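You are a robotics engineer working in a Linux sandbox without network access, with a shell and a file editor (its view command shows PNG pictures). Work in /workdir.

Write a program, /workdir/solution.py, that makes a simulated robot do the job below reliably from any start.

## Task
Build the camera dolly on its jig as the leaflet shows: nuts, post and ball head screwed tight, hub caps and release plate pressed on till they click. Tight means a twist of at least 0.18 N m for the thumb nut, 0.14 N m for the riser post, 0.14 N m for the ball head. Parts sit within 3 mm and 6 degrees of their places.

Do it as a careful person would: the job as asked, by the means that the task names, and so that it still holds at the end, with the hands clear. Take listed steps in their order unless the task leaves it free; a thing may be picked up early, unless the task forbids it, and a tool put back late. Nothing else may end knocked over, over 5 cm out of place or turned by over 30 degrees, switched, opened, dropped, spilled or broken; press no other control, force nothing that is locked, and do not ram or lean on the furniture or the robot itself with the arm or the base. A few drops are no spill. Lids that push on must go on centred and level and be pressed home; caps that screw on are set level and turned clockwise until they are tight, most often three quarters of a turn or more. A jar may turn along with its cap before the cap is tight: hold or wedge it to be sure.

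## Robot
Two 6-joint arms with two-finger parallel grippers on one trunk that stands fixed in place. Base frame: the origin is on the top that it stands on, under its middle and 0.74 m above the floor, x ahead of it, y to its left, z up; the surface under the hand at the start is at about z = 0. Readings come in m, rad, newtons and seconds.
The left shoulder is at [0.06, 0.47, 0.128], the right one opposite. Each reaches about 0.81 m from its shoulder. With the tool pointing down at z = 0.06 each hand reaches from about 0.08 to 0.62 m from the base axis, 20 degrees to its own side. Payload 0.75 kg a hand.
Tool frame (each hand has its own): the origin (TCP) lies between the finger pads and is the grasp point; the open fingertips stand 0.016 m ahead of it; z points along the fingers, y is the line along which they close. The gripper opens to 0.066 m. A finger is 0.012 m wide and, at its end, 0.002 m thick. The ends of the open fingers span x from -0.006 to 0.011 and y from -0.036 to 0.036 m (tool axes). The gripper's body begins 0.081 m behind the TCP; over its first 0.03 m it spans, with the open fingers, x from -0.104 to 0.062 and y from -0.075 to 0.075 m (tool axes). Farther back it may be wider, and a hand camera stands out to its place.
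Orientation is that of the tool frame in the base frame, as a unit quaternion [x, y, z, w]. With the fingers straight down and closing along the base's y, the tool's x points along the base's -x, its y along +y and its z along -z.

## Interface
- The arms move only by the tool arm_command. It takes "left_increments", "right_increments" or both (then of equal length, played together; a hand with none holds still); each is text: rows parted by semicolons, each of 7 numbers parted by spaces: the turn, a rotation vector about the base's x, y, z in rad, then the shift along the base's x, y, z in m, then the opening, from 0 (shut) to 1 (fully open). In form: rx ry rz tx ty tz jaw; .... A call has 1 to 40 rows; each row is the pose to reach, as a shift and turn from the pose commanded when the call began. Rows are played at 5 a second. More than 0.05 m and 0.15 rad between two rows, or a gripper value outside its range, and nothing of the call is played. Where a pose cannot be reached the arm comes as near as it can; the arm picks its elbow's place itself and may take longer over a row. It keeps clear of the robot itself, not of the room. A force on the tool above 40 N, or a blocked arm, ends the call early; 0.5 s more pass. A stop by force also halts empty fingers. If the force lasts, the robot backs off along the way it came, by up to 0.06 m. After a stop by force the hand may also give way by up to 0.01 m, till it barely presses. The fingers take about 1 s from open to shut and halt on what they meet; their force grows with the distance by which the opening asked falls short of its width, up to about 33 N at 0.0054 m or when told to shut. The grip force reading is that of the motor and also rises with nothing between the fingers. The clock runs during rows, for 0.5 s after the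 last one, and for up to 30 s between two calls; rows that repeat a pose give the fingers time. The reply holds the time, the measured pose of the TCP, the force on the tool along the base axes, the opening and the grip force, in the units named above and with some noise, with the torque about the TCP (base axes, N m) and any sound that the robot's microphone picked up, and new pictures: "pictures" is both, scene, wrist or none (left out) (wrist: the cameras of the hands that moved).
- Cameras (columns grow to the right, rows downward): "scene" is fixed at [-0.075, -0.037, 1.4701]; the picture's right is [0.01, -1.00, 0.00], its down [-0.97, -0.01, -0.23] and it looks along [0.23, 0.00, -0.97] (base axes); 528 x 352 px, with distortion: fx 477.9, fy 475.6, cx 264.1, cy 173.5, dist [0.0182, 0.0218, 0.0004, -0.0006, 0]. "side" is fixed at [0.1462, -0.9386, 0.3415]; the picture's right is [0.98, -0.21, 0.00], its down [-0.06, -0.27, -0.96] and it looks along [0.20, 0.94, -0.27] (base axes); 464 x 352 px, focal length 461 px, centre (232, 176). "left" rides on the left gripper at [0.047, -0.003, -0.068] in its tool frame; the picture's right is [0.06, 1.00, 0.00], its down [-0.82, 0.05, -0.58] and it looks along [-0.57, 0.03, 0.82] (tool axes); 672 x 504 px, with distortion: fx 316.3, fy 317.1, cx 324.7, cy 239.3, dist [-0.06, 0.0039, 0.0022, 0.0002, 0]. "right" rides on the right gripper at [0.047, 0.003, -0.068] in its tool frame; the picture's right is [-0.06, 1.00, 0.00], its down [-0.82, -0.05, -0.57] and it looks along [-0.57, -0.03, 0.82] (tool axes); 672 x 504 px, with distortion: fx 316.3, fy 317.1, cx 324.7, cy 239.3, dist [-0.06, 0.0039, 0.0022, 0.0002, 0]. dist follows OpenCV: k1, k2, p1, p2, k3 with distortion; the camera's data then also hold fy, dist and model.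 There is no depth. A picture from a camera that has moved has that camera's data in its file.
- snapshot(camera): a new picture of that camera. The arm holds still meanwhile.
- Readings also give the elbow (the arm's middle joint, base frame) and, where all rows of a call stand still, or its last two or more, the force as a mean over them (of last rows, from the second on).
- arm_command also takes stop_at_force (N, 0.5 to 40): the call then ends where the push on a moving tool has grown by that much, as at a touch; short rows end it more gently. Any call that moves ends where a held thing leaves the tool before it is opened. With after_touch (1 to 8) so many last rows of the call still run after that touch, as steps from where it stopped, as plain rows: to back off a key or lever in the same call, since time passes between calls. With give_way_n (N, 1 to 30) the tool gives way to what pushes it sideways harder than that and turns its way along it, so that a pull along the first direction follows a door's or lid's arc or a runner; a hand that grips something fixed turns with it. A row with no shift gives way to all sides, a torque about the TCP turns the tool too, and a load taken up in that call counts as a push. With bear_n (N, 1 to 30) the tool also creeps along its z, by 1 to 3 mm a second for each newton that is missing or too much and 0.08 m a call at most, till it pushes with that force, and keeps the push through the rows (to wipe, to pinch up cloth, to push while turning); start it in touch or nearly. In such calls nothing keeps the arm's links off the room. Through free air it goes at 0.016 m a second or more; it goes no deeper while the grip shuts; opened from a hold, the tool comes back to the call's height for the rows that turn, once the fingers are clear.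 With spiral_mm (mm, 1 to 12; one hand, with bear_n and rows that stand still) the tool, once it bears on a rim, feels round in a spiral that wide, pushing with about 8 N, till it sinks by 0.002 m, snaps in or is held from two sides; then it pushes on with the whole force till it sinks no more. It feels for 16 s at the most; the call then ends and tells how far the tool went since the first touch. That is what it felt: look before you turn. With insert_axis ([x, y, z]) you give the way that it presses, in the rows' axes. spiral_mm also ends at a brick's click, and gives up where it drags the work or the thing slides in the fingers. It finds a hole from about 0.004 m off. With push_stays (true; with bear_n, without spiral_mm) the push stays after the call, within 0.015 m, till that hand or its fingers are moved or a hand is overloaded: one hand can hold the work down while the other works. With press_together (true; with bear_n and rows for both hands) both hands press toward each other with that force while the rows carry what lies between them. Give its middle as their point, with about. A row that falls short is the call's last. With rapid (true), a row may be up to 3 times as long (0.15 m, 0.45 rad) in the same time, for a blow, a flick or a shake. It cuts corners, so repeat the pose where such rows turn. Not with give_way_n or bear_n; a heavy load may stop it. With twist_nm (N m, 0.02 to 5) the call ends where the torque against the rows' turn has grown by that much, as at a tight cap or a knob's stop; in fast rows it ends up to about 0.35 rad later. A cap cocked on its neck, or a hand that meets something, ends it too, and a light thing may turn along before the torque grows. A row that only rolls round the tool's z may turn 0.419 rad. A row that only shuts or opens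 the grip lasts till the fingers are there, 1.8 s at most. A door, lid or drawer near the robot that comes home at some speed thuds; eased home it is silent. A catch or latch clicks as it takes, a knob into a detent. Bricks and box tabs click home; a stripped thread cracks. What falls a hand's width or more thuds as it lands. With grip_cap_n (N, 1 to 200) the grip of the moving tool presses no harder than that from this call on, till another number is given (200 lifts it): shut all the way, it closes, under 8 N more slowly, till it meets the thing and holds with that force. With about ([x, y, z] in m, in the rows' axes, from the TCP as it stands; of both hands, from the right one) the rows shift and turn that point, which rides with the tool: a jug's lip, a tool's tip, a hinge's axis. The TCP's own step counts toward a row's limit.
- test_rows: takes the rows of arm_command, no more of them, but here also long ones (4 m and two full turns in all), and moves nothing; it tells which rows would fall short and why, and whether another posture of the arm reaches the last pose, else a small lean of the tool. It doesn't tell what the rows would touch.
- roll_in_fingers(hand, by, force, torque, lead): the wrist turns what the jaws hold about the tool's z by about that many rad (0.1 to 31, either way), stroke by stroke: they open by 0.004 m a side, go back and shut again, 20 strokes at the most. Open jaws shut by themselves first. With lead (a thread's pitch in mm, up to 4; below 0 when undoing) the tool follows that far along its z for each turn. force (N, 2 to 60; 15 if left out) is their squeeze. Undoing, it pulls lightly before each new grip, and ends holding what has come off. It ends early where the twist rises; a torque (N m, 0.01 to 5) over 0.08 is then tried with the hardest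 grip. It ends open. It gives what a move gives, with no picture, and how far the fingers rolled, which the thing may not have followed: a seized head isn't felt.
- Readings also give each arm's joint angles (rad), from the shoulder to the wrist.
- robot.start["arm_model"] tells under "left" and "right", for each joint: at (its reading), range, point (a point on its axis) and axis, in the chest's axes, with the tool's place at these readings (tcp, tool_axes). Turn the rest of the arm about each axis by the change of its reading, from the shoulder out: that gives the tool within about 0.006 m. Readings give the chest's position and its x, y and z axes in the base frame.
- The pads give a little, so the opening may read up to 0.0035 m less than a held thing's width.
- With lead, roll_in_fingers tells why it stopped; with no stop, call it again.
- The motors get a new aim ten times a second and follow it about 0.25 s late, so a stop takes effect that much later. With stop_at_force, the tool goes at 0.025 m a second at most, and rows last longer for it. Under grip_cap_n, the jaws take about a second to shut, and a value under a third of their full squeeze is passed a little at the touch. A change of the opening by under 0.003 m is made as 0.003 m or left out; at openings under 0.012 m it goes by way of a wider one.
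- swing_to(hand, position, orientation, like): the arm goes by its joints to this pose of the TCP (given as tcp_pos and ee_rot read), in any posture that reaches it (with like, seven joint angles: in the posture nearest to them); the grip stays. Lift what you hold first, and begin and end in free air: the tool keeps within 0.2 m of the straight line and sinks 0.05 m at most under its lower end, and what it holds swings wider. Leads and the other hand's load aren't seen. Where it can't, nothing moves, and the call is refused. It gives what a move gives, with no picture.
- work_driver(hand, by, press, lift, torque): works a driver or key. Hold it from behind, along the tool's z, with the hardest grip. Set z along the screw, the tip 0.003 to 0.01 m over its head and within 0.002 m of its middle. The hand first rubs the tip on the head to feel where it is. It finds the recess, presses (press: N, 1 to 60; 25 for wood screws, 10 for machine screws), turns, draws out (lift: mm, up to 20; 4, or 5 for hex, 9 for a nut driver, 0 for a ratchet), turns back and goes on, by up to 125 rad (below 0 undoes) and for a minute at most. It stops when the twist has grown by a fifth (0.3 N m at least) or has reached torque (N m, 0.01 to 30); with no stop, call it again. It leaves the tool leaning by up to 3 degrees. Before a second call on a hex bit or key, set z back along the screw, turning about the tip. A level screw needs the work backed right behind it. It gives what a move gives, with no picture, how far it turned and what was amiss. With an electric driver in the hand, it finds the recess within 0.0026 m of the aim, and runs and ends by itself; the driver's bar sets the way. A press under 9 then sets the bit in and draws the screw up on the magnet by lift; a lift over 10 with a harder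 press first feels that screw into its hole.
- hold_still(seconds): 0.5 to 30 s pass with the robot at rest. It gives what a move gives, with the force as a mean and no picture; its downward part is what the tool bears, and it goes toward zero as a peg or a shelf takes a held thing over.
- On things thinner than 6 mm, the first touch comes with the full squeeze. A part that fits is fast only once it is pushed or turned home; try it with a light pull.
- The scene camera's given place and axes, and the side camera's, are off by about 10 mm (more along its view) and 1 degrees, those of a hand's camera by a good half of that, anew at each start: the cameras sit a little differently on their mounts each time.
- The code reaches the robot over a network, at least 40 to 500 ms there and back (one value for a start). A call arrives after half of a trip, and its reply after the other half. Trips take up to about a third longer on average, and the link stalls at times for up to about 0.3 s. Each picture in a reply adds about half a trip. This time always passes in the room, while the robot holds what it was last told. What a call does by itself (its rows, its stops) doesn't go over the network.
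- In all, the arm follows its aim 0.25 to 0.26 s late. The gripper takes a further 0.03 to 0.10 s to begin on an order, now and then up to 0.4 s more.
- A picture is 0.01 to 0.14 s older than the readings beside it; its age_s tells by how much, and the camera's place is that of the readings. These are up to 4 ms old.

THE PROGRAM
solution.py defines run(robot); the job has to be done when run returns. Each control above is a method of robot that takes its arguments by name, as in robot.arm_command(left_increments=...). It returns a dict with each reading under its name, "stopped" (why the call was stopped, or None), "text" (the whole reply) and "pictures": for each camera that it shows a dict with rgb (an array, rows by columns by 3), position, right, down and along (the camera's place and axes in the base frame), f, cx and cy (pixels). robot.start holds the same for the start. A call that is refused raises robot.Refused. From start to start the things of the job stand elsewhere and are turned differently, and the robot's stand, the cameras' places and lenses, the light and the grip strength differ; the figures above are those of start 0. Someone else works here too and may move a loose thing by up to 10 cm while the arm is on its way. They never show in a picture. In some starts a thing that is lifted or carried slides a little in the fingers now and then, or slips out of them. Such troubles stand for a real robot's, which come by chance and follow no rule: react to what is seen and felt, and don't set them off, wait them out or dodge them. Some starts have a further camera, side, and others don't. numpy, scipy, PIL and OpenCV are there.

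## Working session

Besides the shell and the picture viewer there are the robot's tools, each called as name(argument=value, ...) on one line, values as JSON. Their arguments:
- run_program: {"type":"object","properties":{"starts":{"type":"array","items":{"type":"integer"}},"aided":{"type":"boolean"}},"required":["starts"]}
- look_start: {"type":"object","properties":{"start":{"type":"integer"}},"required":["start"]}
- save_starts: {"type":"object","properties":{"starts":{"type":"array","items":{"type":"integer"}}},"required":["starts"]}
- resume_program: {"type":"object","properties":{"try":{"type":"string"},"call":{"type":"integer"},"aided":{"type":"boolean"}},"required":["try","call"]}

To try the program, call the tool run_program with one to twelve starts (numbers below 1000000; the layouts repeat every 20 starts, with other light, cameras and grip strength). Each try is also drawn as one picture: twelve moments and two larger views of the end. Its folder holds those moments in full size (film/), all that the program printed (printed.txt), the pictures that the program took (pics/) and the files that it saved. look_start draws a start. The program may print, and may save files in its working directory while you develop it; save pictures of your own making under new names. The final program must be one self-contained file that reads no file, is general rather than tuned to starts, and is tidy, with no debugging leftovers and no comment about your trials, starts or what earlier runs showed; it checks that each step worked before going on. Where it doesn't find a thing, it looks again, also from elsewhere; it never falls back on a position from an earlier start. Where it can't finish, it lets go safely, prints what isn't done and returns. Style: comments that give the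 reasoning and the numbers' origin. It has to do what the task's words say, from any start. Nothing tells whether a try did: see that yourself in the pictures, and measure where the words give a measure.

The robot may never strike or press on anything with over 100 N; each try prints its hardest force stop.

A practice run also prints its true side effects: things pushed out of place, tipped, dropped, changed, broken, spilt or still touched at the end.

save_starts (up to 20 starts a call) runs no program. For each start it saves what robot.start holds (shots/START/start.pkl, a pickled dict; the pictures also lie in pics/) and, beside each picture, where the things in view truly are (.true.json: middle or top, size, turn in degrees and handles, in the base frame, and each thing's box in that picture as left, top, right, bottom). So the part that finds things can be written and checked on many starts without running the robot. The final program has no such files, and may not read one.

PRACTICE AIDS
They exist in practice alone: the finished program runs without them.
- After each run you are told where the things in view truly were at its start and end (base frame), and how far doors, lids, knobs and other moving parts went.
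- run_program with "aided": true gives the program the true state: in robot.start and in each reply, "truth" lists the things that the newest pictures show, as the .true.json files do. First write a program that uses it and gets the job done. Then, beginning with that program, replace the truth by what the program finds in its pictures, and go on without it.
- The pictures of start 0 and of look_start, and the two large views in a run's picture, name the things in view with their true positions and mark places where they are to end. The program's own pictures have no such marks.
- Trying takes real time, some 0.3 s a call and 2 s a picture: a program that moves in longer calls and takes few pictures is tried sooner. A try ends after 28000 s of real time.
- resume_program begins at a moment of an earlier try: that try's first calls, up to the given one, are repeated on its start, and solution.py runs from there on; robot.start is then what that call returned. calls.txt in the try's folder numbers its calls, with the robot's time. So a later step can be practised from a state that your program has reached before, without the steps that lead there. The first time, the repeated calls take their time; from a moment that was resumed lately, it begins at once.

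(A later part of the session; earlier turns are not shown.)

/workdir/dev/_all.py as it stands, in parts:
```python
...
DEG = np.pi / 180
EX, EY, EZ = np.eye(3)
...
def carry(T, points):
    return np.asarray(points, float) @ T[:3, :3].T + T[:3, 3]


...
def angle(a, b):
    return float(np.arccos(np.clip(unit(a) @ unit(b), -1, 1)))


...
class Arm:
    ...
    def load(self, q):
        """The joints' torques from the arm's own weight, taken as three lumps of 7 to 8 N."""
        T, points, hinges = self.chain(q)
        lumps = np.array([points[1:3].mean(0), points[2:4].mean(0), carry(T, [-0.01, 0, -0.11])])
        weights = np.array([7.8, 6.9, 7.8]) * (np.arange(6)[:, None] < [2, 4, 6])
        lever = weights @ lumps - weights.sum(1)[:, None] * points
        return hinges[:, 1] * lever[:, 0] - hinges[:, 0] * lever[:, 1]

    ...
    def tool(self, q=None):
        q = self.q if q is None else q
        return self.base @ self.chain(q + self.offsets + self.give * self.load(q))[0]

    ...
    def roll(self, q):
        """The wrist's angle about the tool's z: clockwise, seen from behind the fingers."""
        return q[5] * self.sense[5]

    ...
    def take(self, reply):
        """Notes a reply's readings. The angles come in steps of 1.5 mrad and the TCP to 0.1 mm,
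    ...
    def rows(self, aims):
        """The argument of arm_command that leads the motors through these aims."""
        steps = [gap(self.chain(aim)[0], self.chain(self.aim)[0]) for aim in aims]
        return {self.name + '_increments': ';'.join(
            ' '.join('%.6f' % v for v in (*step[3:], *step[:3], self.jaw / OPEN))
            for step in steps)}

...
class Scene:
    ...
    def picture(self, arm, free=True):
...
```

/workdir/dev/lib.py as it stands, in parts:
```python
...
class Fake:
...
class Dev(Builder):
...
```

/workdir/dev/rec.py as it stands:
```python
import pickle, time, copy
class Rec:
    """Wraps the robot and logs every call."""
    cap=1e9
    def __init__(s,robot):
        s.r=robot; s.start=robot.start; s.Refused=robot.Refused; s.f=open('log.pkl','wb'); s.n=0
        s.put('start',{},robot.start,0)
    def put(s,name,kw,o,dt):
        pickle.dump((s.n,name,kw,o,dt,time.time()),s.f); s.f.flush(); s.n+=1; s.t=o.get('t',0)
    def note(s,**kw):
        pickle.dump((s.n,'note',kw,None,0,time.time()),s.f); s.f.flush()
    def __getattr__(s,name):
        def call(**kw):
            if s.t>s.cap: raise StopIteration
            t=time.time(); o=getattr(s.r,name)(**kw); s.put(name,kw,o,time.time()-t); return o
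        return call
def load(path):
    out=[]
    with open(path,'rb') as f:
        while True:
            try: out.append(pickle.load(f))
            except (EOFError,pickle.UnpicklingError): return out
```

```bash
cd /workdir/dev; cat lib.py tr.sh tt.py; ls ../runs | tail -20; ls
```

```text
import glob
exec(compile(''.join(open(f).read() for f in sorted(glob.glob('/workdir/src/[a-y]_*.py'))),'/workdir/dev/_all.py','exec'))
open('/workdir/dev/_all.py','w').write(''.join(open(f).read() for f in sorted(glob.glob('/workdir/src/[a-y]_*.py'))))
import pickle, time
from rec import Rec, load
from cam import save, sheet
np.set_printoptions(precision=2,suppress=True,linewidth=200,floatmode='fixed')
class Fake:
    def __init__(s,start): s.start=start
def replay(path, final=True):
    """views of a log, located with the calibration"""
    log=load(path); st=log[0][3]
    arms={h:Arm(Fake(st),h) for h in ('left','right')}; views=[]
    for n,name,kw,o,dt,tm in log:
        if name=='note':
            if views: views[-1].notes.update(kw)
            continue
        if o is None or 'left_tcp_pos' not in o: continue
        for h,a in arms.items():
            a.take(o)
        for h,a in arms.items():
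            if h in (o.get('pictures') or {}):
                v=a.locate(o['pictures'][h],True); v.n=n; v.notes={}; v.q=a.q; v.truth=o.get('truth'); v.qs={k:b.q for k,b in arms.items()}; v.widths={k:b.width for k,b in arms.items()}; views.append(v)
    if final:
        for v in views:
            exp=v.arm.camera_model(v.q)[0]; v.miss=gap(v.T,exp)
            v.T=exp; L=v.grid_points()
            if L is not None and v.on_grid: v.fit_grid(*L[:2],np.diag(MODEL_ERROR**2))
            v.tool=v.T@inv(v.arm.camera)
    return arms,views
def overlay(v,items,p=None,half=0.05,px=500,gamma=0.6,label=''):
    if p is None: im=v.rgb.copy(); k=1; M=np.eye(3)[:2]
    else:
        p=np.array(p,float); c=v.project(p); d=norm(p-v.T[:3,3]); r=half/d*v.f; k=px/2/r
        M=np.array([[k,0,px/2-c[0]*k],[0,k,px/2-c[1]*k]])
        im=cv2.warpAffine(v.rgb,M,(px,px),flags=cv2.INTER_CUBIC)
    im=(255*(im/255.)**gamma).astype(np.uint8)
    for sh,T in items:
        P=carry(T,sh.points[sh.contour(carry(inv(T),v.T[:3,3]))[0]]); P=P[in_sight(v,P)]
        for u in v.project(P)*k+M[:,2]:
            if np.abs(u).max()<5000: cv2.circle(im,(int(u[0]*16),int(u[1]*16)),12,(0,255,255),-1,cv2.LINE_AA,4)
    cv2.putText(im,str(label),(5,22),0,0.6,(255,255,0),2); return im
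def keep(name,im): cv2.imwrite(name+'.png',np.ascontiguousarray(im[...,::-1]))

_tf=[None,None]
def trace(*a):
    if _tf[0] is None: return
    r=_tf[1]; print('[%d %.0f]'%(r.n-1,r.t),*a,file=_tf[0]); _tf[0].flush()
def begin(robot):
    r=Rec(robot); _tf[:]=open('trace.txt','w'),r; return r

def picture_of(view,shape,T,label):
    if _tf[0] is None: return
    _tf.append(0); p=carry(T,shape.middle); im=overlay(view,[(shape,T)],p,max(0.028,shape.radius*1.15),300,label='%d %s'%(_tf[1].n-1,label))
    cv2.imwrite('o%03d.jpg'%(len(_tf)-2),np.ascontiguousarray(im[...,::-1]))

def note(arm):
    if _tf[0] is None: return
    _tf[1].note(arm=arm.name,aim=arm.aim.copy(),q=arm.q.copy())
    ex=[l for l in arm.reply['text'].split('\n') if l.startswith('heard')]
    if ex: trace('   ',ex)
def checkpoint(s,name):
    """saves the program's state so that a resumed try can go on from here"""
    r=s.arms[0].robot
    for a in s.arms: a.robot=None
    with open(name+'.ck','wb') as f: _Pk(f).dump((r.n,s))
    for a in s.arms: a.robot=r
    trace('== checkpoint',name,'call',r.n-1)
def _consts():
    c={}
    for k in [*COUNTS,DECKS]:
        c[k.name]=k; c[k.name+'/shape']=k.shape
        for i,g in enumerate(k.grasps): c['%s/%d'%(k.name,i)]=g
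    return c
class _Pk(pickle.Pickler):
    ids=None
    def persistent_id(s,o):
        if s.ids is None: s.ids={id(v):k for k,v in _consts().items()}
        return s.ids.get(id(o))
class _Un(pickle.Unpickler):
    def persistent_load(s,k): return _consts().get(k)
def restore(path,robot=None):
    n,s=_Un(open(path,'rb')).load()
    if robot is not None:
        robot.n=n
        for a in s.arms: a.robot=robot
    return s
class Dev(Builder):
    upto=99; only=None; count=0
    def mount(s,seat,arms):
        s.count+=1
        if s.only is not None and s.count-1 not in s.only:
            p=Part(seat.kind,seat.T); p.seat=seat; return p
        for p in s.parts:
            if p.mounted and p.kind is seat.kind and seat.offset(p.T)[0]<0.006 and abs(seat.offset(p.T)[1])<0.006: return p
        k=sum(p.mounted for p in s.parts)
        if k>=s.upto: raise StopIteration
        checkpoint(s,'c%02d'%k)
        return Builder.mount(s,seat,arms)
def main(robot,ck=None,upto=99,only=None,cap=1e9):
    import traceback
    robot=begin(robot); robot.cap=cap
    try:
        if ck: s=restore(ck,robot)
        else: s=Dev(robot); s.survey()
        s.upto=upto; s.only=only; s.count=0; s.build()
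        s.withdraw()
    except StopIteration: pass
    except Exception as e:
        trace(traceback.format_exc()); print('END',repr(e)[:200])
    print('mounted',sum(p.mounted for p in s.parts),'t %.0f calls %d cpu %.0f'%(robot.t,robot.n,time.process_time()))
def views_of(run):
    """all views of a run, located as the program did (with the scene object)"""
    log=load(glob.glob('/workdir/runs/'+run+'*/log.pkl')[0]); s=Dev(Fake(log[0][3])); V={}
    for n,name,kw,o,dt,tm in log:
        if o is None: continue
        for a in s.arms: a.take(o)
        for a in s.arms:
            if a.fresh is not None: v=s.picture(a); v.n=n; V[n if n else a.name]=v
    return s,V
#!/bin/bash
# tr.sh RUN from-call to-call : compact trace
grep -v "   view\|settle\|twin\|checkpoint\|] spot" /workdir/runs/$1/trace.txt | awk -v a=$2 -v b=$3 '{n=substr($1,2)+0} n>=a && n<=b' | sed 's/  */ /g; s/\[ /[/g; s/stopped in row//; s/; the commanded pose is now the measured one//; s/\(\.[0-9]\)0\b/\1/g' | cut -c1-${4:-150}
"""tt.py RUN name a b : truth of the thing of that name nearest the hand (rel. to the deck's start), on change"""
from rec import load
import sys,glob,numpy as np
run=sys.argv[1]; pats=sys.argv[2].split(','); a,b=int(sys.argv[3]),int(sys.argv[4])
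log=load(glob.glob('/workdir/runs/'+run+'/log.pkl')[0]); last=None; O=None; out=[]
for n,name,kw,o,dt,tm in log:
    if o is None or not o.get('truth'): continue
    if O is None:
        d=[t for t in o['truth'] if 'deck' in t['name']]
        if d: O=np.array(d[0]['centre'])*[1,1,0]
    if not a<=n<=b: continue
    h=kw.get('hand') or ('left' if 'left_increments' in kw else 'right'); p=np.array(o[h+'_tcp_pos']); s=''
    for pat in pats:
        ts=[t for t in o['truth'] if pat in t['name']]
        if ts:
            t=min(ts,key=lambda t:np.linalg.norm(t['centre']-p)); c=(t['centre']-O)*1e3
            s+=' %s %.0f,%.0f z%.0f y%.0f t%d'%(pat[0],c[0],c[1],t['foot_top_z'][0]*1e3,t['yaw'],t['tilt'])
    if s!=last: out.append('[%d]%s'%(n,s))
    last=s
print(' |'.join(out)[:3500])
016_start14
016_start15
016_start17
016_start18
016_start2
016_start22
016_start3
016_start7
017_start0
017_start14
017_start17
017_start18
017_start2
017_start7
018_start0
018_start14
018_start17
018_start18
018_start2
018_start7
F.pkl
V6.pkl
__pycache__
_all.py
c1.py
c2.py
c3.py
c4.py
c5.py
cam.py
d1.py
e1.py
e2.py
e3.py
e4.py
e5.py
ed.py
f1.py
f2.py
grid.py
k1.py
k2.py
k3.py
k4.py
k5.py
kin.py
l1.py
lib.py
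m1.py
m2.py
m3.py
m4.py
m5.py
n1.py
n2.py
n3.py
n4.py
n5.py
n6.py
n7.py
os.sh
p1.py
p2.py
p3.py
p6.py
p7.py
p8.py
q1.py
q2.py
rec.py
rt.py
sc.py
shape0.py
sim.py
spd.py
t1.py
t2.py
t3.py
tr.sh
tt.py
xp.py
```

```bash
cd /workdir/dev; ./tr.sh 018_start18 40 100 170; python3 tt.py 018_start18 nut,deck 40 100
```

```text
[40 162] pushed to 13.0 [0.34 0.14 10.64] 0.1 [-1.6 2.3 -0.1]
[41 163] pushed to 4.1 [-0.61 -0.16 4.96] 0.2 [1.2 -1.7 1.5]
[42 164] pushed to -1.5 [-1.03 0.02 -0.15] 0.2 [3.2 -6.4 13.4]
[44 168] deck 0.71 532 [0.78 0.27 0.02 -0.51 -0.48 13.64]
[44 168] track axle 0.77 0.77 [-0.13 -0.9 -0.44 -5.05 7.28 2.23] tilt 0.5
[44 168] track axle 0.77 0.77 [-0.14 -0.91 -3.4 -3.57 7.75 2.11] tilt 0.5
[44 168] on seat axle 0.77 [0.91 -0.44 0.51]
[44 168] plan thumb nut 0 3.2 right pick 0.0 slack 5.0 tilt 0 [-12.09 -357.13 18.0] None
[46 176] track thumb nut 0.72 0.72 [-0.03 0.12 -0.01 1.04 -0.05 73.47] tilt 0.0
[48 179] grabbed w 26.6 of 28.0 [-0.09 -0.26 -0.0 -3.34 1.62 7.79] [-0.3 0.8 -0.2]
[50 186] track thumb nut 0.82 0.82 [-0.2 0.02 -0.69 -15.66 -3.94 -2.58] tilt 5.8
[50 186] grip [-0.44 0.32 0.68 3.83 15.86 1.11]
[50 186] deck 0.63 418 [-0.08 0.62 -0.02 -0.72 -0.68 12.34]
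[51 188] pushed to 7.0 [0.52 -1.0 5.51] 4.1 [0.1 -0.8 1.0]
[53 192] stroke -0.69 to 2.93 twist 0.07 spun 3.6 False [0.7 1.7 1.7] w 26.6 out 3.3
[56 198] regrip friction 0.02 [0.51 1.17 2.69 23.49 3.18 -4.8] [5.2 6.0 -0.8] bend 0.52
[57 200] w 26.9 [2.55 0.79 4.6] [5.6 4.5 -0.3] 0.03
[58 204] stroke -2.94 to 2.94 twist 0.02 spun 9.5 False [4.7 5.4 2.5] w 26.6 out 1.8
[61 210] regrip friction 0.02 [0.21 0.07 2.69 3.72 -2.99 5.63] [-9.1 -10.2 -2.1] bend 0.51
[62 212] w 27.2 [0.83 -0.54 3.28] [-4.6 -5.0 -0.3] -0.0
[63 215] stroke -2.95 to 2.93 twist 0.03 spun 15.4 False [-2.9 -3.9 0.7] w 26.9 out 2.7
[66 222] regrip friction 0.04 [0.82 1.17 2.95 6.34 -10.12 3.81] [3.9 5.7 0.7] bend 0.51
[67 223] w 26.9 [2.52 -0.18 1.13] [-3.7 -5.3 -1.3] 0.01
[68 227] stroke -2.95 to 2.95 twist 0.05 spun 21.3 False [1.0 2.2 1.8] w 26.2 out 1.2
[71 233] regrip friction -0.0 [-0.19 -0.6 0.58 5.27 -7.94 -11.61] [8.1 9.7 -0.5] bend 0.53
[72 235] w 27.2 [0.08 -1.17 0.88] [-0.5 0.2 -0.4] -0.01
[73 240] stroke -2.94 to 2.93 twist 0.04 spun 27.1 False [0.3 0.3 2.7] w 26.6 out 0.4
[80 250] regrip friction 0.3 [-14.97 6.85 -2.08 12.9 43.52 -58.5] [-15.6 -9.3 -8.9] bend 0.52
[81 251] w 5.1 [-14.45 5.29 -1.36] [-0.2 -1.2 -1.0] -0.03
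[83 254] regrip friction 0.3 [0.31 0.05 0.71 24.93 19.2 -85.11] [0.8 0.8 -2.9] bend 0.52
[84 255] w 24.6 [3.23 -1.95 1.6] [-1.6 -3.9 -0.8] -0.04
[85 257] stop  4 (right hand): the held thing left the tool
[86 258] stroke -2.87 to -1.91 twist 0.01 spun 28.1 True [-0.3 -0.7 0.1] w 0.0 out 2.5
[86 258] TROUBLE the right arm was stopped:  4 (right hand): the held thing left the tool
[40] n 35,330 z11 y77 t0 d 0,0 z33 y-89 t0 |[45] n 35,330 z11 y77 t0 |[46] n -12,-357 z11 y103 t0 |[49] n -12,-357 z38 y104 t0 |[50] n 69,-1 z82 y176 t6 d 0,0 z33 y-89 t0 |[51] n 68,0 z64 y176 t0 d 0,0 z33 y-90 t0 |[53] n 68,-1 z63 y-28 t0 d 0,0 z33 y-90 t0 |[54] n 68,-1 z63 y-29 t0 d 0,0 z33 y-90 t0 |[57] n 67,1 z63 y-28 t0 d -1,1 z33 y-90 t0 |[58] n 68,-1 z63 y0 t2 d 0,-1 z33 y-90 t2 |[59] n 68,-1 z62 y-1 t0 d 0,0 z33 y-90 t0 |[62] n 68,0 z63 y-1 t0 d 0,0 z33 y-90 t0 |[63] n 68,-1 z62 y28 t2 d 0,-1 z33 y-90 t2 |[64] n 68,-1 z62 y28 t0 d 0,0 z33 y-90 t0 |[67] n 67,-1 z62 y27 t0 d -1,0 z33 y-90 t0 |[68] n 68,-2 z61 y48 t3 d 0,-1 z33 y-90 t3 |[69] n 68,-1 z61 y48 t0 d 0,0 z33 y-91 t0 |[72] n 68,0 z61 y49 t0 d 0,1 z33 y-90 t0 |[73] n 68,-1 z60 y65 t0 d 0,0 z33 y-91 t0 |[74] n 68,-1 z60 y64 t0 d 0,0 z33 y-91 t0 |[75] n 82,8 z60 y62 t1 d 14,6 z33 y-88 t1 |[80] n 82,8 z60 y62 t1 d 15,6 z33 y-88 t1 |[81] n 82,8 z60 y26 t0 d 14,6 z33 y-88 t0 |[82] n 82,8 z60 y41 t0 d 14,6 z33 y-88 t0 |[83] n 82,8 z60 y77 t0 d 14,6 z33 y-88 t0 |[85] n 83,6 z60 y98 t0 d 15,5 z33 y-89 t0 |[90] n 83,6 z60 y98 t0 |[91] n 83,6 z60 y98 t0 d 15,5 z33 y-89 t0 |[93] n 40,336 z11 y78 t0 |[97] n 83,6 z60 y98 t0 d 15,5 z33 y-89 t0 |[99] n 83,6 z60 y98 t0
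```

```bash
cd /workdir; grep -n "def regrip" -A75 src_016/i_build.py | head -130
```

```text
216:    def regrip(self, arm, seat, out, force):
217-        """Opens the fingers, rolls them back as far as the part's shape lets, and shuts them
218-        about the stud's axis again. Returns the friction that the wrist read meanwhile."""
219-        part, arm.held = arm.held, None
220-        square, axis = not part.kind.round, seat.T[:3, 2]
221-        part.T = pose(turn_onto(part.T[:3, 2], axis) @ part.T[:3, :3], seat.out(out)[:3, 3])
222-        back = arm.roll(arm.q) + ROLL_END
223-        back = back // (np.pi / 2) * np.pi / 2 if square else back
224-        R = rot(axis * back) @ turn_onto(arm.tool()[:3, 2], -axis) @ arm.tool()[:3, :3]
225-        # The fingers hold it a little nearer to its foot while it is still high on the thread,
226-        # which leaves them room for error both ways.
227-        tool = pose(R, seat.out(out / 2 + arm.grasp.T[2, 3])[:3, 3])
228-        tool, tolerance = arm.leaned(tool, 4.5 * DEG), 2.2 * MM + out / 3
229-        arm.set_jaw(OPEN if square else arm.grasp.width + 12 * MM)
230-        if square:      # its corners would catch the fingers
231-            arm.slide((self.backed(arm, arm.tool(), 18 * MM), 9 * MM))
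232-        arm.expect(arm.roll_to(arm.roll(arm.q) - back, QUICK_ROLL))
233-        friction, miss = -arm.twist, gap(tool, arm.tool())
234-        if square or norm(miss[3:]) > 1.5 * DEG:
235-            arm.slide((tool, 6 * MM))
236-        for _ in range(3):
237-            arm.settle(tool, 1.8 * MM, tolerance)
238-            trace('   regrip friction %.2f' % friction, gap(arm.tool(), tool) * 1e3, arm.force, 'bend %.2f' % (arm.q[2] - arm.crook))
239-            arm.set_jaw(0, grip_cap_n=force)
240-            trace('   w %.1f' % (arm.width * 1e3), gap(arm.tool(), tool)[:3] * 1e3, arm.force, '%.2f' % arm.twist)
241-            if (abs(arm.width - arm.grasp.width) < 4.5 * MM
242-                    and abs(gap(tool, arm.tool())[:3] @ axis) < tolerance + 1 * MM):
243-                arm.held, arm.grip = part, inv(arm.tool()) @ part.T
244-                return friction
245-            arm.set_jaw(OPEN if square else arm.grasp.width + 12 * MM)
246-        self.back_off(arm)
247-        raise Trouble(f'the {part.kind.name} cannot be gripped on its stud')
248-
249-    def tighten(self, arm, torque, friction):
250-        """Turns on by small steps to half as much again as the torque asked, which allows for
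251-        the reading's errors, or until the fingers slip. Returns if the part is tight."""
252-        best, since, end = 0, 0, min(arm.roll(arm.q) + 0.5, ROLL_END)
253-        while best < 1.45 * torque and since < 6 and arm.roll(arm.aim) < end:
254-            step = np.clip((1.65 * torque + friction - arm.twist) / ROLL_STIFFNESS, 0.012, 0.03)
255-            arm.expect(arm.roll_to(arm.roll(arm.aim) + step, 0.03))
256-            trace('   tighten %.3f lag %.3f twist %.2f' % (arm.roll(arm.q), arm.roll(arm.aim - arm.q), arm.twist))
257-            growing = arm.twist - friction > best + 0.01 or best < 0.6 * torque
258-            best, since = max(best, arm.twist - friction), 0 if growing else since + 1
259-        return best > 1.2 * torque
260-
261-    def screw(self, arm, seat):
262-        """Turns the part down in strokes until it is snug, and then tightens it."""
263-        kind, out, frictions = seat.kind, seat.offset(arm.held.T)[1], []
264-        arm.expect(arm.play([arm.aim], grip_cap_n=LIGHT_GRIP))
265-        for _ in range(13):
266-            start = arm.roll(arm.q)
267-            stop = arm.roll_to(ROLL_END, QUICK_ROLL if kind.round else 0.12,
268-                               twist_nm=0.12 if kind.round else 0.08)
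269-            out = max(out - LEADS[kind] * (arm.roll(arm.q) - start) / 2 / np.pi, 0)
270-            snug = bool(stop) and 'torque' in stop
271-            trace('  stroke %.2f to %.2f twist %.2f out %.1f' % (start, arm.roll(arm.q), arm.twist, out * 1e3), snug, arm.force, 'w %.1f' % (arm.width * 1e3))
272-            frictions.append(self.regrip(arm, seat, out, FULL_GRIP if snug else LIGHT_GRIP))
273-            if snug:
274-                if self.tighten(arm, kind.torque, np.clip(np.median(frictions), 0, 0.08)):
275-                    return
276-                arm.expect(arm.play([arm.aim], grip_cap_n=LIGHT_GRIP))
277-        raise Trouble(f'the {kind.name} does not get tight')
278-
279-    def press(self, arm, onward, brace=None):
280-        """Pushes harder and harder until there is a click."""
281-        for _ in range(25):
282-            if self.clicked or arm.push(onward) > HARDEST_PUSH - 2:
283-                break
284-            if brace and arm.push(onward) > brace.push(-onward) + 8:
285-                brace.bear(-onward, 2 * MM)
286-                trace('   brace', brace.tool()[:3, 3] * 1e3, brace.force)
287-            stop = arm.bear(onward, min(2.5, (HARDEST_PUSH - arm.push(onward)) / 4) * MM)
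288-            trace('   press', arm.tool()[:3, 3] * 1e3, arm.force, self.clicked, 'w %.1f' % (arm.width * 1e3))
289-            if stop:
290-                break
291-        arm.play([arm.aim_for(arm.q, 0)] * 2)
```

```bash
cd /workdir/dev; cat > cl.py <<'E'
"""cl.py RUN a b : calls with tool pose (in the mat's frame as the program had it)"""
from lib import *
import sys
run=sys.argv[1]; a,b=int(sys.argv[2]),int(sys.argv[3])
log=load(glob.glob('/workdir/runs/'+run+'*/log.pkl')[0]); s=Dev(Fake(log[0][3]))
for n,name,kw,o,dt,tm in log:
    if o is None or name=='note' or n>b: continue
    for ar in s.arms: ar.take(o)
    for ar in s.arms:
        if ar.fresh is not None: s.picture(ar)
    if n<a: continue
    for ar in s.arms:
        inc=kw.get(ar.name+'_increments')
        if inc or kw.get('hand')==ar.name:
            T=ar.tool(); tips=[carry(T,[0.003,sg*(ar.width/2+.001),0.016])*1e3 for sg in (1,-1)]
            print(n,name[:5],ar.name[0],len(inc.split(';')) if inc else '', 'pad',np.round(carry(T,[0,0,.01])*1e3,1),'tilt %.1f roll %.2f w %.1f'%(angle(T[:3,2],-EZ)/DEG,ar.roll(ar.q),ar.width*1e3),'tipz %.1f %.1f'%(tips[0][2],tips[1][2]),'F',np.round(ar.force),'tw %.2f'%ar.twist,(o['stopped'] or '')[:40])
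E
python3 cl.py 018_start18 50 84 | sed 's/\.00//g; s/\(\.[0-9]\)0\b/\1/g; s/  */ /g'
```

```text
50 arm_c r 20 pad [68.6 -0.9 92.9] tilt 6.3 roll -0.7 w 26.6 tipz 85.7 87.7 F [ -9 -11 -3] tw -0.03 
51 arm_c r 6 pad [68.3 -0.3 72.7] tilt 4.7 roll -0.69 w 26.9 tipz 65.9 67.1 F [ 0 -1 1] tw -0.02 
52 arm_c r 1 pad [68.4 -0.2 72.5] tilt 4.6 roll -0.69 w 26.9 tipz 65.7 66.9 F [ -8 -10 -2] tw -0.03 
53 arm_c r 10 pad [68.3 -1.1 70.5] tilt 4.4 roll 2.93 w 26.6 tipz 64.8 64.7 F [1 2 2] tw 0.07 
54 arm_c r 4 pad [67.7 -1.4 68.6] tilt 4.3 roll 2.93 w 39.7 tipz 62.9 62.8 F [7 9 2] tw -0.02 
55 arm_c r 15 pad [67.8 -1.4 67.9] tilt 4.4 roll -2.94 w 39.7 tipz 61.5 62.7 F [ 3 3 -1] tw -0.02 
56 arm_c r 2 pad [68.3 2.8 72.2] tilt 5.4 roll -2.94 w 39.7 tipz 65.8 67.2 F [ 5 6 -1] tw -0.01 
57 arm_c r 4 pad [70.4 2.5 74.1] tilt 5.8 roll -2.94 w 26.9 tipz 68.0 68.9 F [ 6 4 -0] tw 0.03 
58 arm_c r 16 pad [69.5 0.8 70] tilt 5.3 roll 2.94 w 26.6 tipz 64.5 64.2 F [5 5 2] tw 0.02 
59 arm_c r 4 pad [69.4 1 69.9] tilt 5.4 roll 2.94 w 39.7 tipz 64.4 64.1 F [4 5 0] tw -0.04 
60 arm_c r 15 pad [70.3 0.4 70.6] tilt 5.4 roll -2.93 w 39.7 tipz 64.3 65.4 F [6 6 1] tw -0.02 
61 arm_c r 1 pad [68 1.5 71.7] tilt 4.6 roll -2.95 w 39.7 tipz 65.7 66.2 F [ -9 -10 -2] tw -0.02 
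62 arm_c r 4 pad [68.6 0.9 72.3] tilt 4.5 roll -2.95 w 27.2 tipz 66.4 66.7 F [-5 -5 -0] tw -0 
63 arm_c r 16 pad [68.6 -0.3 70.1] tilt 4.3 roll 2.93 w 26.9 tipz 64.6 64.0 F [-3 -4 1] tw 0.03 
64 arm_c r 4 pad [67.9 -0.6 67.7] tilt 4.1 roll 2.93 w 39.7 tipz 62.3 61.5 F [-0 -1 -2] tw -0.01 
65 arm_c r 15 pad [68.2 -0.6 68.3] tilt 4.2 roll -2.95 w 39.7 tipz 62.4 62.7 F [-1 -0 -2] tw -0.04 
66 arm_c r 2 pad [68.7 2.6 71.5] tilt 5.0 roll -2.95 w 39.7 tipz 65.6 66.0 F [4 6 1] tw 0.01 
67 arm_c r 4 pad [70.4 1.3 69.7] tilt 5.0 roll -2.95 w 26.9 tipz 63.9 64.1 F [-4 -5 -1] tw 0.01 
68 arm_c r 16 pad [70.8 1.7 66.9] tilt 5.2 roll 2.95 w 26.2 tipz 61.5 60.8 F [1 2 2] tw 0.05 
69 arm_c r 4 pad [70.7 1.4 66.7] tilt 5.0 roll 2.95 w 40.3 tipz 61.5 60.5 F [5 8 0] tw -0.03 
70 arm_c r 15 pad [70.6 1.5 67.3] tilt 5.2 roll -2.93 w 40.3 tipz 61.3 61.8 F [6 7 2] tw 0 
71 arm_c r 2 pad [67.7 0.8 68.7] tilt 4.8 roll -2.94 w 40.3 tipz 62.7 63.2 F [ 8 10 -0] tw 0.01 
72 arm_c r 4 pad [67.9 0.3 69] tilt 4.7 roll -2.94 w 27.2 tipz 63.1 63.4 F [-0 0 -0] tw -0.01 
73 arm_c r 16 pad [67.7 -1.2 66.3] tilt 4.4 roll 2.93 w 26.6 tipz 60.8 60.2 F [0 0 3] tw 0.04 
74 arm_c r 4 pad [67.5 -0.9 65.5] tilt 4.4 roll 2.94 w 39.7 tipz 60.1 59.3 F [5 4 1] tw -0.03 
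75 arm_c r 15 pad [51.6 6.9 64] tilt 3.5 roll -2.92 w 39.0 tipz 57.6 58.7 F [-12 -6 -1] tw -0.3 
76 arm_c r 3 pad [51.6 6.6 64.1] tilt 2.6 roll -2.93 w 39.0 tipz 57.7 58.7 F [-25 -20 -2] tw -0.37 
77 arm_c r 2 pad [51.8 7.2 64.2] tilt 3.1 roll -2.91 w 39.4 tipz 57.6 59.0 F [-5 5 2] tw -0.37 
78 arm_c r 2 pad [52.2 7.8 64.7] tilt 3.6 roll -2.9 w 39.4 tipz 58.0 59.7 F [-4 7 1] tw -0.38 
79 arm_c r 2 pad [52.3 8 65.1] tilt 3.7 roll -2.89 w 39.0 tipz 58.3 60.2 F [-16 -8 -8] tw -0.17 
80 arm_c r 2 pad [52.4 8.4 65.5] tilt 3.9 roll -2.88 w 39.0 tipz 58.7 60.7 F [-16 -9 -9] tw -0.19 
81 arm_c r 4 pad [52.9 6.7 66.2] tilt 3.6 roll -2.88 w 5.1 tipz 60.2 60.5 F [-0 -1 -1] tw -0.03 
82 arm_c r 4 pad [50.8 9.7 66.3] tilt 3.9 roll -2.88 w 40.0 tipz 59.5 61.5 F [ 1 3 -0] tw 0.01 
83 arm_c r 2 pad [68 1.7 68.3] tilt 4.9 roll -2.87 w 40.0 tipz 61.7 63.5 F [ 1 1 -3] tw -0.06 
84 arm_c r 4 pad [70.9 -0.3 69.2] tilt 5.0 roll -2.87 w 24.6 tipz 62.9 64.0 F [-2 -4 -1] tw -0.04 
```

```bash
cd /workdir/dev; for s in 0 14 2 7 17; do echo == $s; grep -n "TROUBLE" ../runs/018_start$s/trace.txt | head -1 | cut -c1-120; n=$(grep "TROUBLE" ../runs/018_start$s/trace.txt | head -1 | sed 's/\[\([0-9]*\) .*/\1/'); ./tr.sh 018_start$s $((n-24)) $n 125 | grep -v "track\|deck"; done
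```

```text
== 0
167:[120 305] TROUBLE the thumb nut cannot be gripped on its stud
[96 262] tighten -0.649 lag 0.007 twist 0.02
[97 263] tighten -0.578 lag 0.006 twist 0.05
[98 264] tighten -0.506 lag 0.004 twist 0.02
[99 265] tighten -0.435 lag 0.003 twist 0.05
[101 269] stroke -0.43 to 2.94 twist 0.03 spun 34.8 False [-0.1 -0.2 1.6] w 26.6 out 0.6
[104 275] regrip friction 0.01 [-0.12 1.05 0.24 8.78 0.55 -7.22] [1.9 -2.6 2.4] bend 0.72
[105 277] w 26.9 [-0.97 1.3 0.77] [-4.4 5.6 -1.0] -0.01
[106 278] stroke -2.94 to -0.61 twist 0.02 spun 37.1 False [6.1 -10.3 1.8] w 26.8 out 0.9
[107 285] stroke -0.61 to 2.94 twist 0.15 spun 40.7 False [10.4 -13.1 9.3] w 10.6 out 7.7
[110 292] regrip friction -0.02 [1.08 0.05 1.19 -0.57 -0.77 1.61] [0.4 -0.4 1.2] bend 0.72
[111 293] w 6.1 [0.5 -1.04 5.26] [-1.2 1.4 0.5] 0.01
[113 295] regrip friction -0.02 [0.05 0.49 0.17 15.94 9.18 2.77] [-0.7 1.0 0.4] bend 0.7
[114 297] w 5.0 [0.07 0.46 3.39] [0.0 0.0 -0.3] -0.01
[117 300] regrip friction -0.02 [0.28 0.87 -0.29 20.87 9.17 4.24] [2.3 -2.8 2.2] bend 0.69
[118 301] w 5.9 [0.35 1.01 0.01] [1.1 -0.5 -0.5] 0.01
[120 305] TROUBLE the thumb nut cannot be gripped on its stud
== 14
140:[88 285] TROUBLE the left arm was stopped: stopped in row 25 (left hand): the held thing left the tool; the commande
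[64 217] stroke -2.94 to 2.94 twist 0.04 spun 11.3 False [-3.9 4.9 0.4] w 26.8 out 4.2
[67 223] regrip friction -0.01 [-0.42 0.21 -1.68 4.19 4.65 1.65] [7.3 -10.7 0.3] bend 0.75
[68 225] w 26.8 [-0.81 0.35 -1.87] [-4.0 5.7 0.2] -0.01
[69 230] stroke -2.95 to 2.94 twist 0.05 spun 17.2 False [1.5 -1.8 5.7] w 26.6 out 3.7
[71 235] regrip friction -0.01 [-0.52 -0.75 -2.03 1.35 -2.01 -13.58] [-0.1 1.6 -1.2] bend 0.75
[72 236] w 27.2 [-0.23 -1.06 -1.94] [0.8 -1.1 0.1] -0.01
[73 242] stroke -2.94 to 2.94 twist 0.04 spun 23.1 False [2.8 -5.8 10.6] w 27.0 out 2.8
[75 248] regrip friction -0.02 [-0.29 -0.51 -2.14 2.35 -2.62 -17.97] [-2.2 3.3 -1.6] bend 0.76
[76 249] w 27.4 [-0.49 -0.8 -1.96] [2.9 -3.8 1.0] 0.07
[77 254] stroke -2.93 to 2.94 twist 0.02 spun 29.0 False [1.9 -3.4 3.5] w 27.2 out 1.4
[79 260] regrip friction 0.03 [-0.12 -0.98 -2.37 1.63 -1.97 -13.68] [-2.3 3.0 -2.0] bend 0.75
[80 261] w 27.4 [-0.08 -1.13 -2.2] [2.6 -1.9 -0.7] -0.0
[81 267] stroke -2.94 to 2.94 twist 0.04 spun 34.8 False [-1.1 -0.6 2.7] w 27.4 out 0.9
[84 274] regrip friction -0.01 [-0.72 0.03 -1.66 5.19 0.52 -5.69] [4.9 -6.4 -0.7] bend 0.76
[85 275] w 27.0 [-0.64 -0.15 -1.78] [4.9 -6.5 3.3] 0.04
[86 277] stroke -2.94 to -0.64 twist 0.03 spun 37.2 False [3.3 -4.8 2.6] w 27.0 out 0.4
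[87 284] stop  25 (left hand): the held thing left the tool
[88 285] stroke -0.64 to 2.6 twist -0.01 spun 40.4 True [4.5 -5.5 0.5] w 0.0 out 3.6
[88 285] TROUBLE the left arm was stopped:  25 (left hand): the held thing left the tool
== 2
163:[116 336] TROUBLE the thumb nut cannot be gripped on its stud
[92 297] regrip friction -0.0 [0.57 -0.83 -0.01 17.41 6.7 -4.84] [-0.8 -0.4 -3.5] bend 0.53
[93 299] w 26.8 [0.77 -1.11 -1.82] [8.3 9.1 1.3] 0.02
[94 303] stroke -2.95 to 0.9 twist 0.04 spun 37.2 False [-1.8 -3.2 3.1] w 26.8 out 0.4
[95 307] stroke 0.9 to 2.9 twist 0.61 spun 39.1 False [0.3 1.9 7.6] w 29.6 out -1.7
[102 318] regrip friction 0.18 [18.8 -12.47 2.57 -14.65 -32.15 -59.11] [15.9 4.7 9.4] bend 0.48
[103 319] w 2.4 [18.36 -11.06 3.32] [5.9 7.8 1.2] -0.03
[108 325] regrip friction 0.18 [12.43 -7.24 4.41 -10.52 -35.55 -65.39] [16.0 9.8 13.2] bend 0.49
[109 327] w 1.2 [3.14 4.15 5.98] [2.7 11.1 -0.7] -0.02
[113 331] regrip friction 0.18 [-0.84 0.2 1.02 1.95 -20.93 -61.19] [-2.0 -1.3 1.2] bend 0.54
[114 333] w 20.8 [-1.61 4.0 0.34] [3.7 3.8 -1.1] 0.06
[116 336] TROUBLE the thumb nut cannot be gripped on its stud
== 7
153:[112 319] TROUBLE the left arm was stopped: stopped in row 27 (left hand): the held thing left the tool; the command
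[88 284] stop  12 (left hand): the torque grew by the amount asked
[89 285] stroke -2.94 to 0.86 twist 0.01 spun 32.7 True [-1.4 1.9 0.6] w 26.6 out 1.0
[91 287] tighten 0.923 lag 0.009 twist 0.05
[92 288] tighten 0.998 lag 0.004 twist 0.06
[93 289] tighten 1.066 lag 0.006 twist 0.04
[94 290] tighten 1.136 lag 0.006 twist 0.04
[95 291] tighten 1.210 lag 0.002 twist 0.07
[96 292] tighten 1.279 lag 0.003 twist 0.02
[97 293] tighten 1.344 lag 0.008 twist 0.04
[98 294] tighten 1.417 lag 0.005 twist 0.06
[99 295] tighten 1.491 lag 0.001 twist 0.03
[100 296] tighten 1.557 lag 0.005 twist 0.06
[101 297] tighten 1.628 lag 0.004 twist 0.04
[102 298] tighten 1.693 lag 0.009 twist 0.06
[103 299] tighten 1.766 lag 0.006 twist 0.05
[104 300] tighten 1.836 lag 0.006 twist 0.04
[106 302] stroke 1.84 to 2.94 twist -0.01 spun 34.8 False [1.9 -2.7 4.6] w 26.5 out 0.6
[108 308] regrip friction 0.05 [-1.5 -0.83 0.28 8.87 6.04 -18.23] [4.7 -5.0 1.6] bend 0.99
[109 309] w 27.1 [-1.09 -0.19 0.39] [-0.1 2.3 0.3] -0.01
[110 312] stroke -2.94 to -0.6 twist 0.07 spun 37.2 False [1.9 -1.6 3.6] w 26.9 out 0.6
[111 318] stop  27 (left hand): the held thing left the tool
[112 319] stroke -0.6 to 2.81 twist -0.01 spun 40.6 True [0.7 -0.6 -0.1] w 0.0 out 5.8
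[112 319] TROUBLE the left arm was stopped:  27 (left hand): the held thing left the tool
== 17
135:[87 264] TROUBLE the thumb nut cannot be gripped on its stud
[65 214] regrip friction 0.01 [-0.65 -0.94 -0.06 -2.64 -3.06 -6.15] [-1.7 -1.1 1.4] bend 1.03
[66 215] w 26.9 [-1.17 -0.84 -0.43] [1.7 3.8 -0.3] -0.01
[67 220] stroke -2.94 to 2.94 twist -0.0 spun 27.4 False [3.5 4.3 6.7] w 26.7 out 1.6
[69 225] regrip friction -0.04 [-0.4 -0.05 -0.16 -0.22 -5.51 -13.13] [3.3 2.6 0.0] bend 1.03
[70 227] w 26.9 [-0.08 0.24 -0.17] [-0.1 -2.4 -0.7] -0.0
[71 230] stroke -2.94 to 2.93 twist 0.03 spun 33.3 False [-0.7 0.3 -0.1] w 26.7 out 0.9
[73 236] regrip friction -0.03 [0.52 0.58 -0.34 2.49 -10.1 -10.18] [1.1 2.4 -0.3] bend 1.03
[74 237] w 27.1 [0.42 0.67 -0.34] [2.7 3.9 0.0] -0.01
[75 241] stroke -2.94 to 0.93 twist 0.01 spun 37.2 False [2.3 3.6 8.1] w 26.7 out -0.7
[76 245] stroke 0.93 to 2.92 twist 0.16 spun 39.1 False [7.9 9.0 0.2] w 23.7 out -0.3
[80 252] regrip friction -0.02 [-0.35 -0.12 0.51 -0.08 -1.61 3.86] [0.7 1.0 2.4] bend 1.02
[81 254] w 0.0 [-0.56 -0.63 0.25] [1.6 2.1 -0.7] -0.0
[82 255] regrip friction -0.02 [-0.48 -0.64 -1.35 -0.24 -2.76 4.05] [3.6 5.1 -0.2] bend 1.03
[83 256] w 0.0 [-0.88 -1.15 -1.27] [-1.0 -1.4 -0.1] 0.01
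[84 258] regrip friction -0.02 [-0.76 -1.01 -1.06 -1.7 -1.6 4.01] [0.0 1.5 -0.5] bend 1.03
[85 261] w 0.0 [-0.97 -1.34 -0.86] [0.1 -0.2 -1.1] 0.04
[87 264] TROUBLE the thumb nut cannot be gripped on its stud
```

```bash
cd /workdir/dev; python3 - <<'E'
from rec import load
import numpy as np
for s,n0 in ((2,95),(17,76),(0,107),(7,88)):
    log=load('/workdir/runs/018_start%d/log.pkl'%s)
    for n,name,kw,o,dt,tm in log:
        if n==n0 and name!='note':
            k=[k for k in kw if 'incr' in k][0]; rows=kw[k].split(';')
            print(s,{a:b for a,b in kw.items() if a!=k},len(rows)); print('  ',rows[0],'|',rows[1],'|',rows[-1])
            print('  ',[l for l in o['text'].split('\n') if not any(w in l for w in ('joint','elbow','chest','tcp_pos','ee_rot','truth'))][:12])
E
python3 tt.py 018_start2 nut,deck 92 103;python3 tt.py 018_start17 nut,deck 72 80; python3 tt.py 018_start0 nut,deck 104 110; python3 tt.py 018_start14 nut,deck 84 89; python3 tt.py 018_start7 nut,deck 108 113
```

```text
2 {'twist_nm': np.float64(0.1), 'pictures': 'none'} 16
   -0.005036 -0.006092 0.010041 0.002028 -0.002143 -0.000510 0.000000 | -0.003676 0.011892 -0.125162 0.002028 -0.002143 -0.000510 0.000000 | 0.017108 0.265310 -2.017762 0.002028 -0.002143 -0.000510 0.000000
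   ['t: 306.8', 'left_contact_force: [0.6, -0.2, 0.1]', 'left_moment: [-0.01, 0.01, -0.02]', 'left_gripper_width: 0.028', 'left_finger_force: 0.0', 'right_contact_force: [0.3, 1.9, 7.6]', 'right_moment: [-0.27, 0.09, 0.63]', 'right_gripper_width: 0.0296', 'right_finger_force: 20.3']
17 {'twist_nm': np.float64(0.1), 'pictures': 'none'} 16
   -0.001735 -0.000097 0.010260 -0.001103 -0.000037 -0.001557 0.000000 | -0.000137 0.002837 -0.124232 -0.001103 -0.000037 -0.001557 0.000000 | 0.022799 0.043870 -2.007112 -0.001103 -0.000037 -0.001557 0.000000
   ['t: 244.8', 'left_contact_force: [-0.2, 0.7, 0.7]', 'left_moment: [0.0, 0.0, 0.04]', 'left_gripper_width: 0.0281', 'left_finger_force: 0.0', 'right_contact_force: [7.9, 9.0, 0.2]', 'right_moment: [0.27, -0.18, 0.16]', 'right_gripper_width: 0.0237', 'right_finger_force: 21.1']
0 {'twist_nm': np.float64(0.1), 'pictures': 'none'} 27
   -0.011334 -0.012694 0.017873 0.003297 -0.002226 0.000205 0.000000 | -0.017902 -0.018051 -0.118674 0.003297 -0.002226 0.000205 0.000000 | 0.128611 0.104025 2.738004 0.003297 -0.002226 0.000205 0.000000
   ['t: 285.4', 'left_contact_force: [10.4, -13.1, 9.3]', 'left_moment: [-0.09, -0.22, 0.17]', 'left_gripper_width: 0.0106', 'left_finger_force: 18.8', 'right_contact_force: [0.3, 0.1, -0.3]', 'right_moment: [0.0, 0.02, -0.01]', 'right_gripper_width: 0.0281', 'right_finger_force: 0.1']
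7 {'twist_nm': np.float64(0.14), 'pictures': 'none'} 16
   0.022857 0.016785 -0.000132 -0.001424 0.002525 -0.013055 0.000000 | 0.001593 0.003988 -0.391960 -0.001424 0.002525 -0.013055 0.000000 | 0.043618 0.029199 0.393323 -0.001424 0.002525 -0.013055 0.000000
   ['t: 284.0', 'left_contact_force: [-0.5, -0.9, 1.3]', 'left_moment: [-0.04, -0.02, -0.07]', 'left_gripper_width: 0.0266', 'left_finger_force: 18.4', 'right_contact_force: [1.8, 0.7, 2.0]', 'right_moment: [-0.06, 0.09, -0.03]', 'right_gripper_width: 0.0291', 'right_finger_force: 0.1', 'stopped in row 12 (left hand): the torque grew by the amount asked; the commanded pose is now the measured one']
[92] n 68,-1 z59 y150 t0 d 0,0 z33 y-91 t0 |[93] n 68,0 z59 y151 t0 d 0,0 z33 y-91 t0 |[94] n 67,-2 z58 y-62 t0 d -1,0 z33 y-91 t0 |[95] n 68,0 z58 y-145 t0 d 0,0 z33 y-90 t0 |[97] n 56,-1 z59 y-140 t0 d -12,-2 z33 y-89 t0 |[98] n 56,0 z58 y-139 t0 d -12,-1 z33 y-89 t0 |[103] n 56,-1 z58 y-140 t0 d -12,-2 z33 y-89 t0
[72] n 68,-1 z59 y88 t0 d 0,0 z33 y-91 t0 |[75] n 68,-1 z58 y-128 t0 d 0,0 z33 y-91 t0 |[76] n 66,-4 z58 y-178 t1 d -2,-3 z33 y-91 t1 |[77] n 66,-4 z58 y-178 t0 d -2,-3 z33 y-91 t0 |[78] n 101,18 z58 y-174 t0 d 33,13 z33 y-85 t0
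[104] n 68,1 z58 y82 t0 d 0,0 z33 y-89 t0 |[105] n 68,1 z59 y82 t0 d 0,0 z33 y-89 t0 |[106] n 68,1 z58 y-49 t0 d 0,1 z33 y-89 t0 |[107] n 67,8 z60 y-103 t15 d -1,4 z32 y-90 t15 |[108] n 68,1 z58 y-102 t0 d 0,0 z33 y-89 t0 |[109] n 88,-34 z58 y-105 t0 d 20,-31 z33 y-93 t0
[84] n 67,1 z58 y61 t0 d -1,1 z33 y-90 t0 |[85] n 68,1 z58 y61 t0 d 0,1 z33 y-90 t0 |[86] n 67,1 z58 y-71 t0 d -1,1 z33 y-90 t0 |[87] n 65,3 z58 y-110 t0 d -3,3 z33 y-89 t0
[108] n 68,1 z58 y-162 t0 d 0,1 z33 y-90 t0 |[109] n 67,1 z58 y-162 t0 d -1,0 z33 y-90 t0 |[110] n 67,1 z58 y65 t0 d -1,1 z33 y-90 t0 |[111] n 64,7 z60 y19 t8 d -4,5 z32 y-90 t8 |[112] n 64,2 z58 y19 t0 d -4,2 z33 y-90 t0
```

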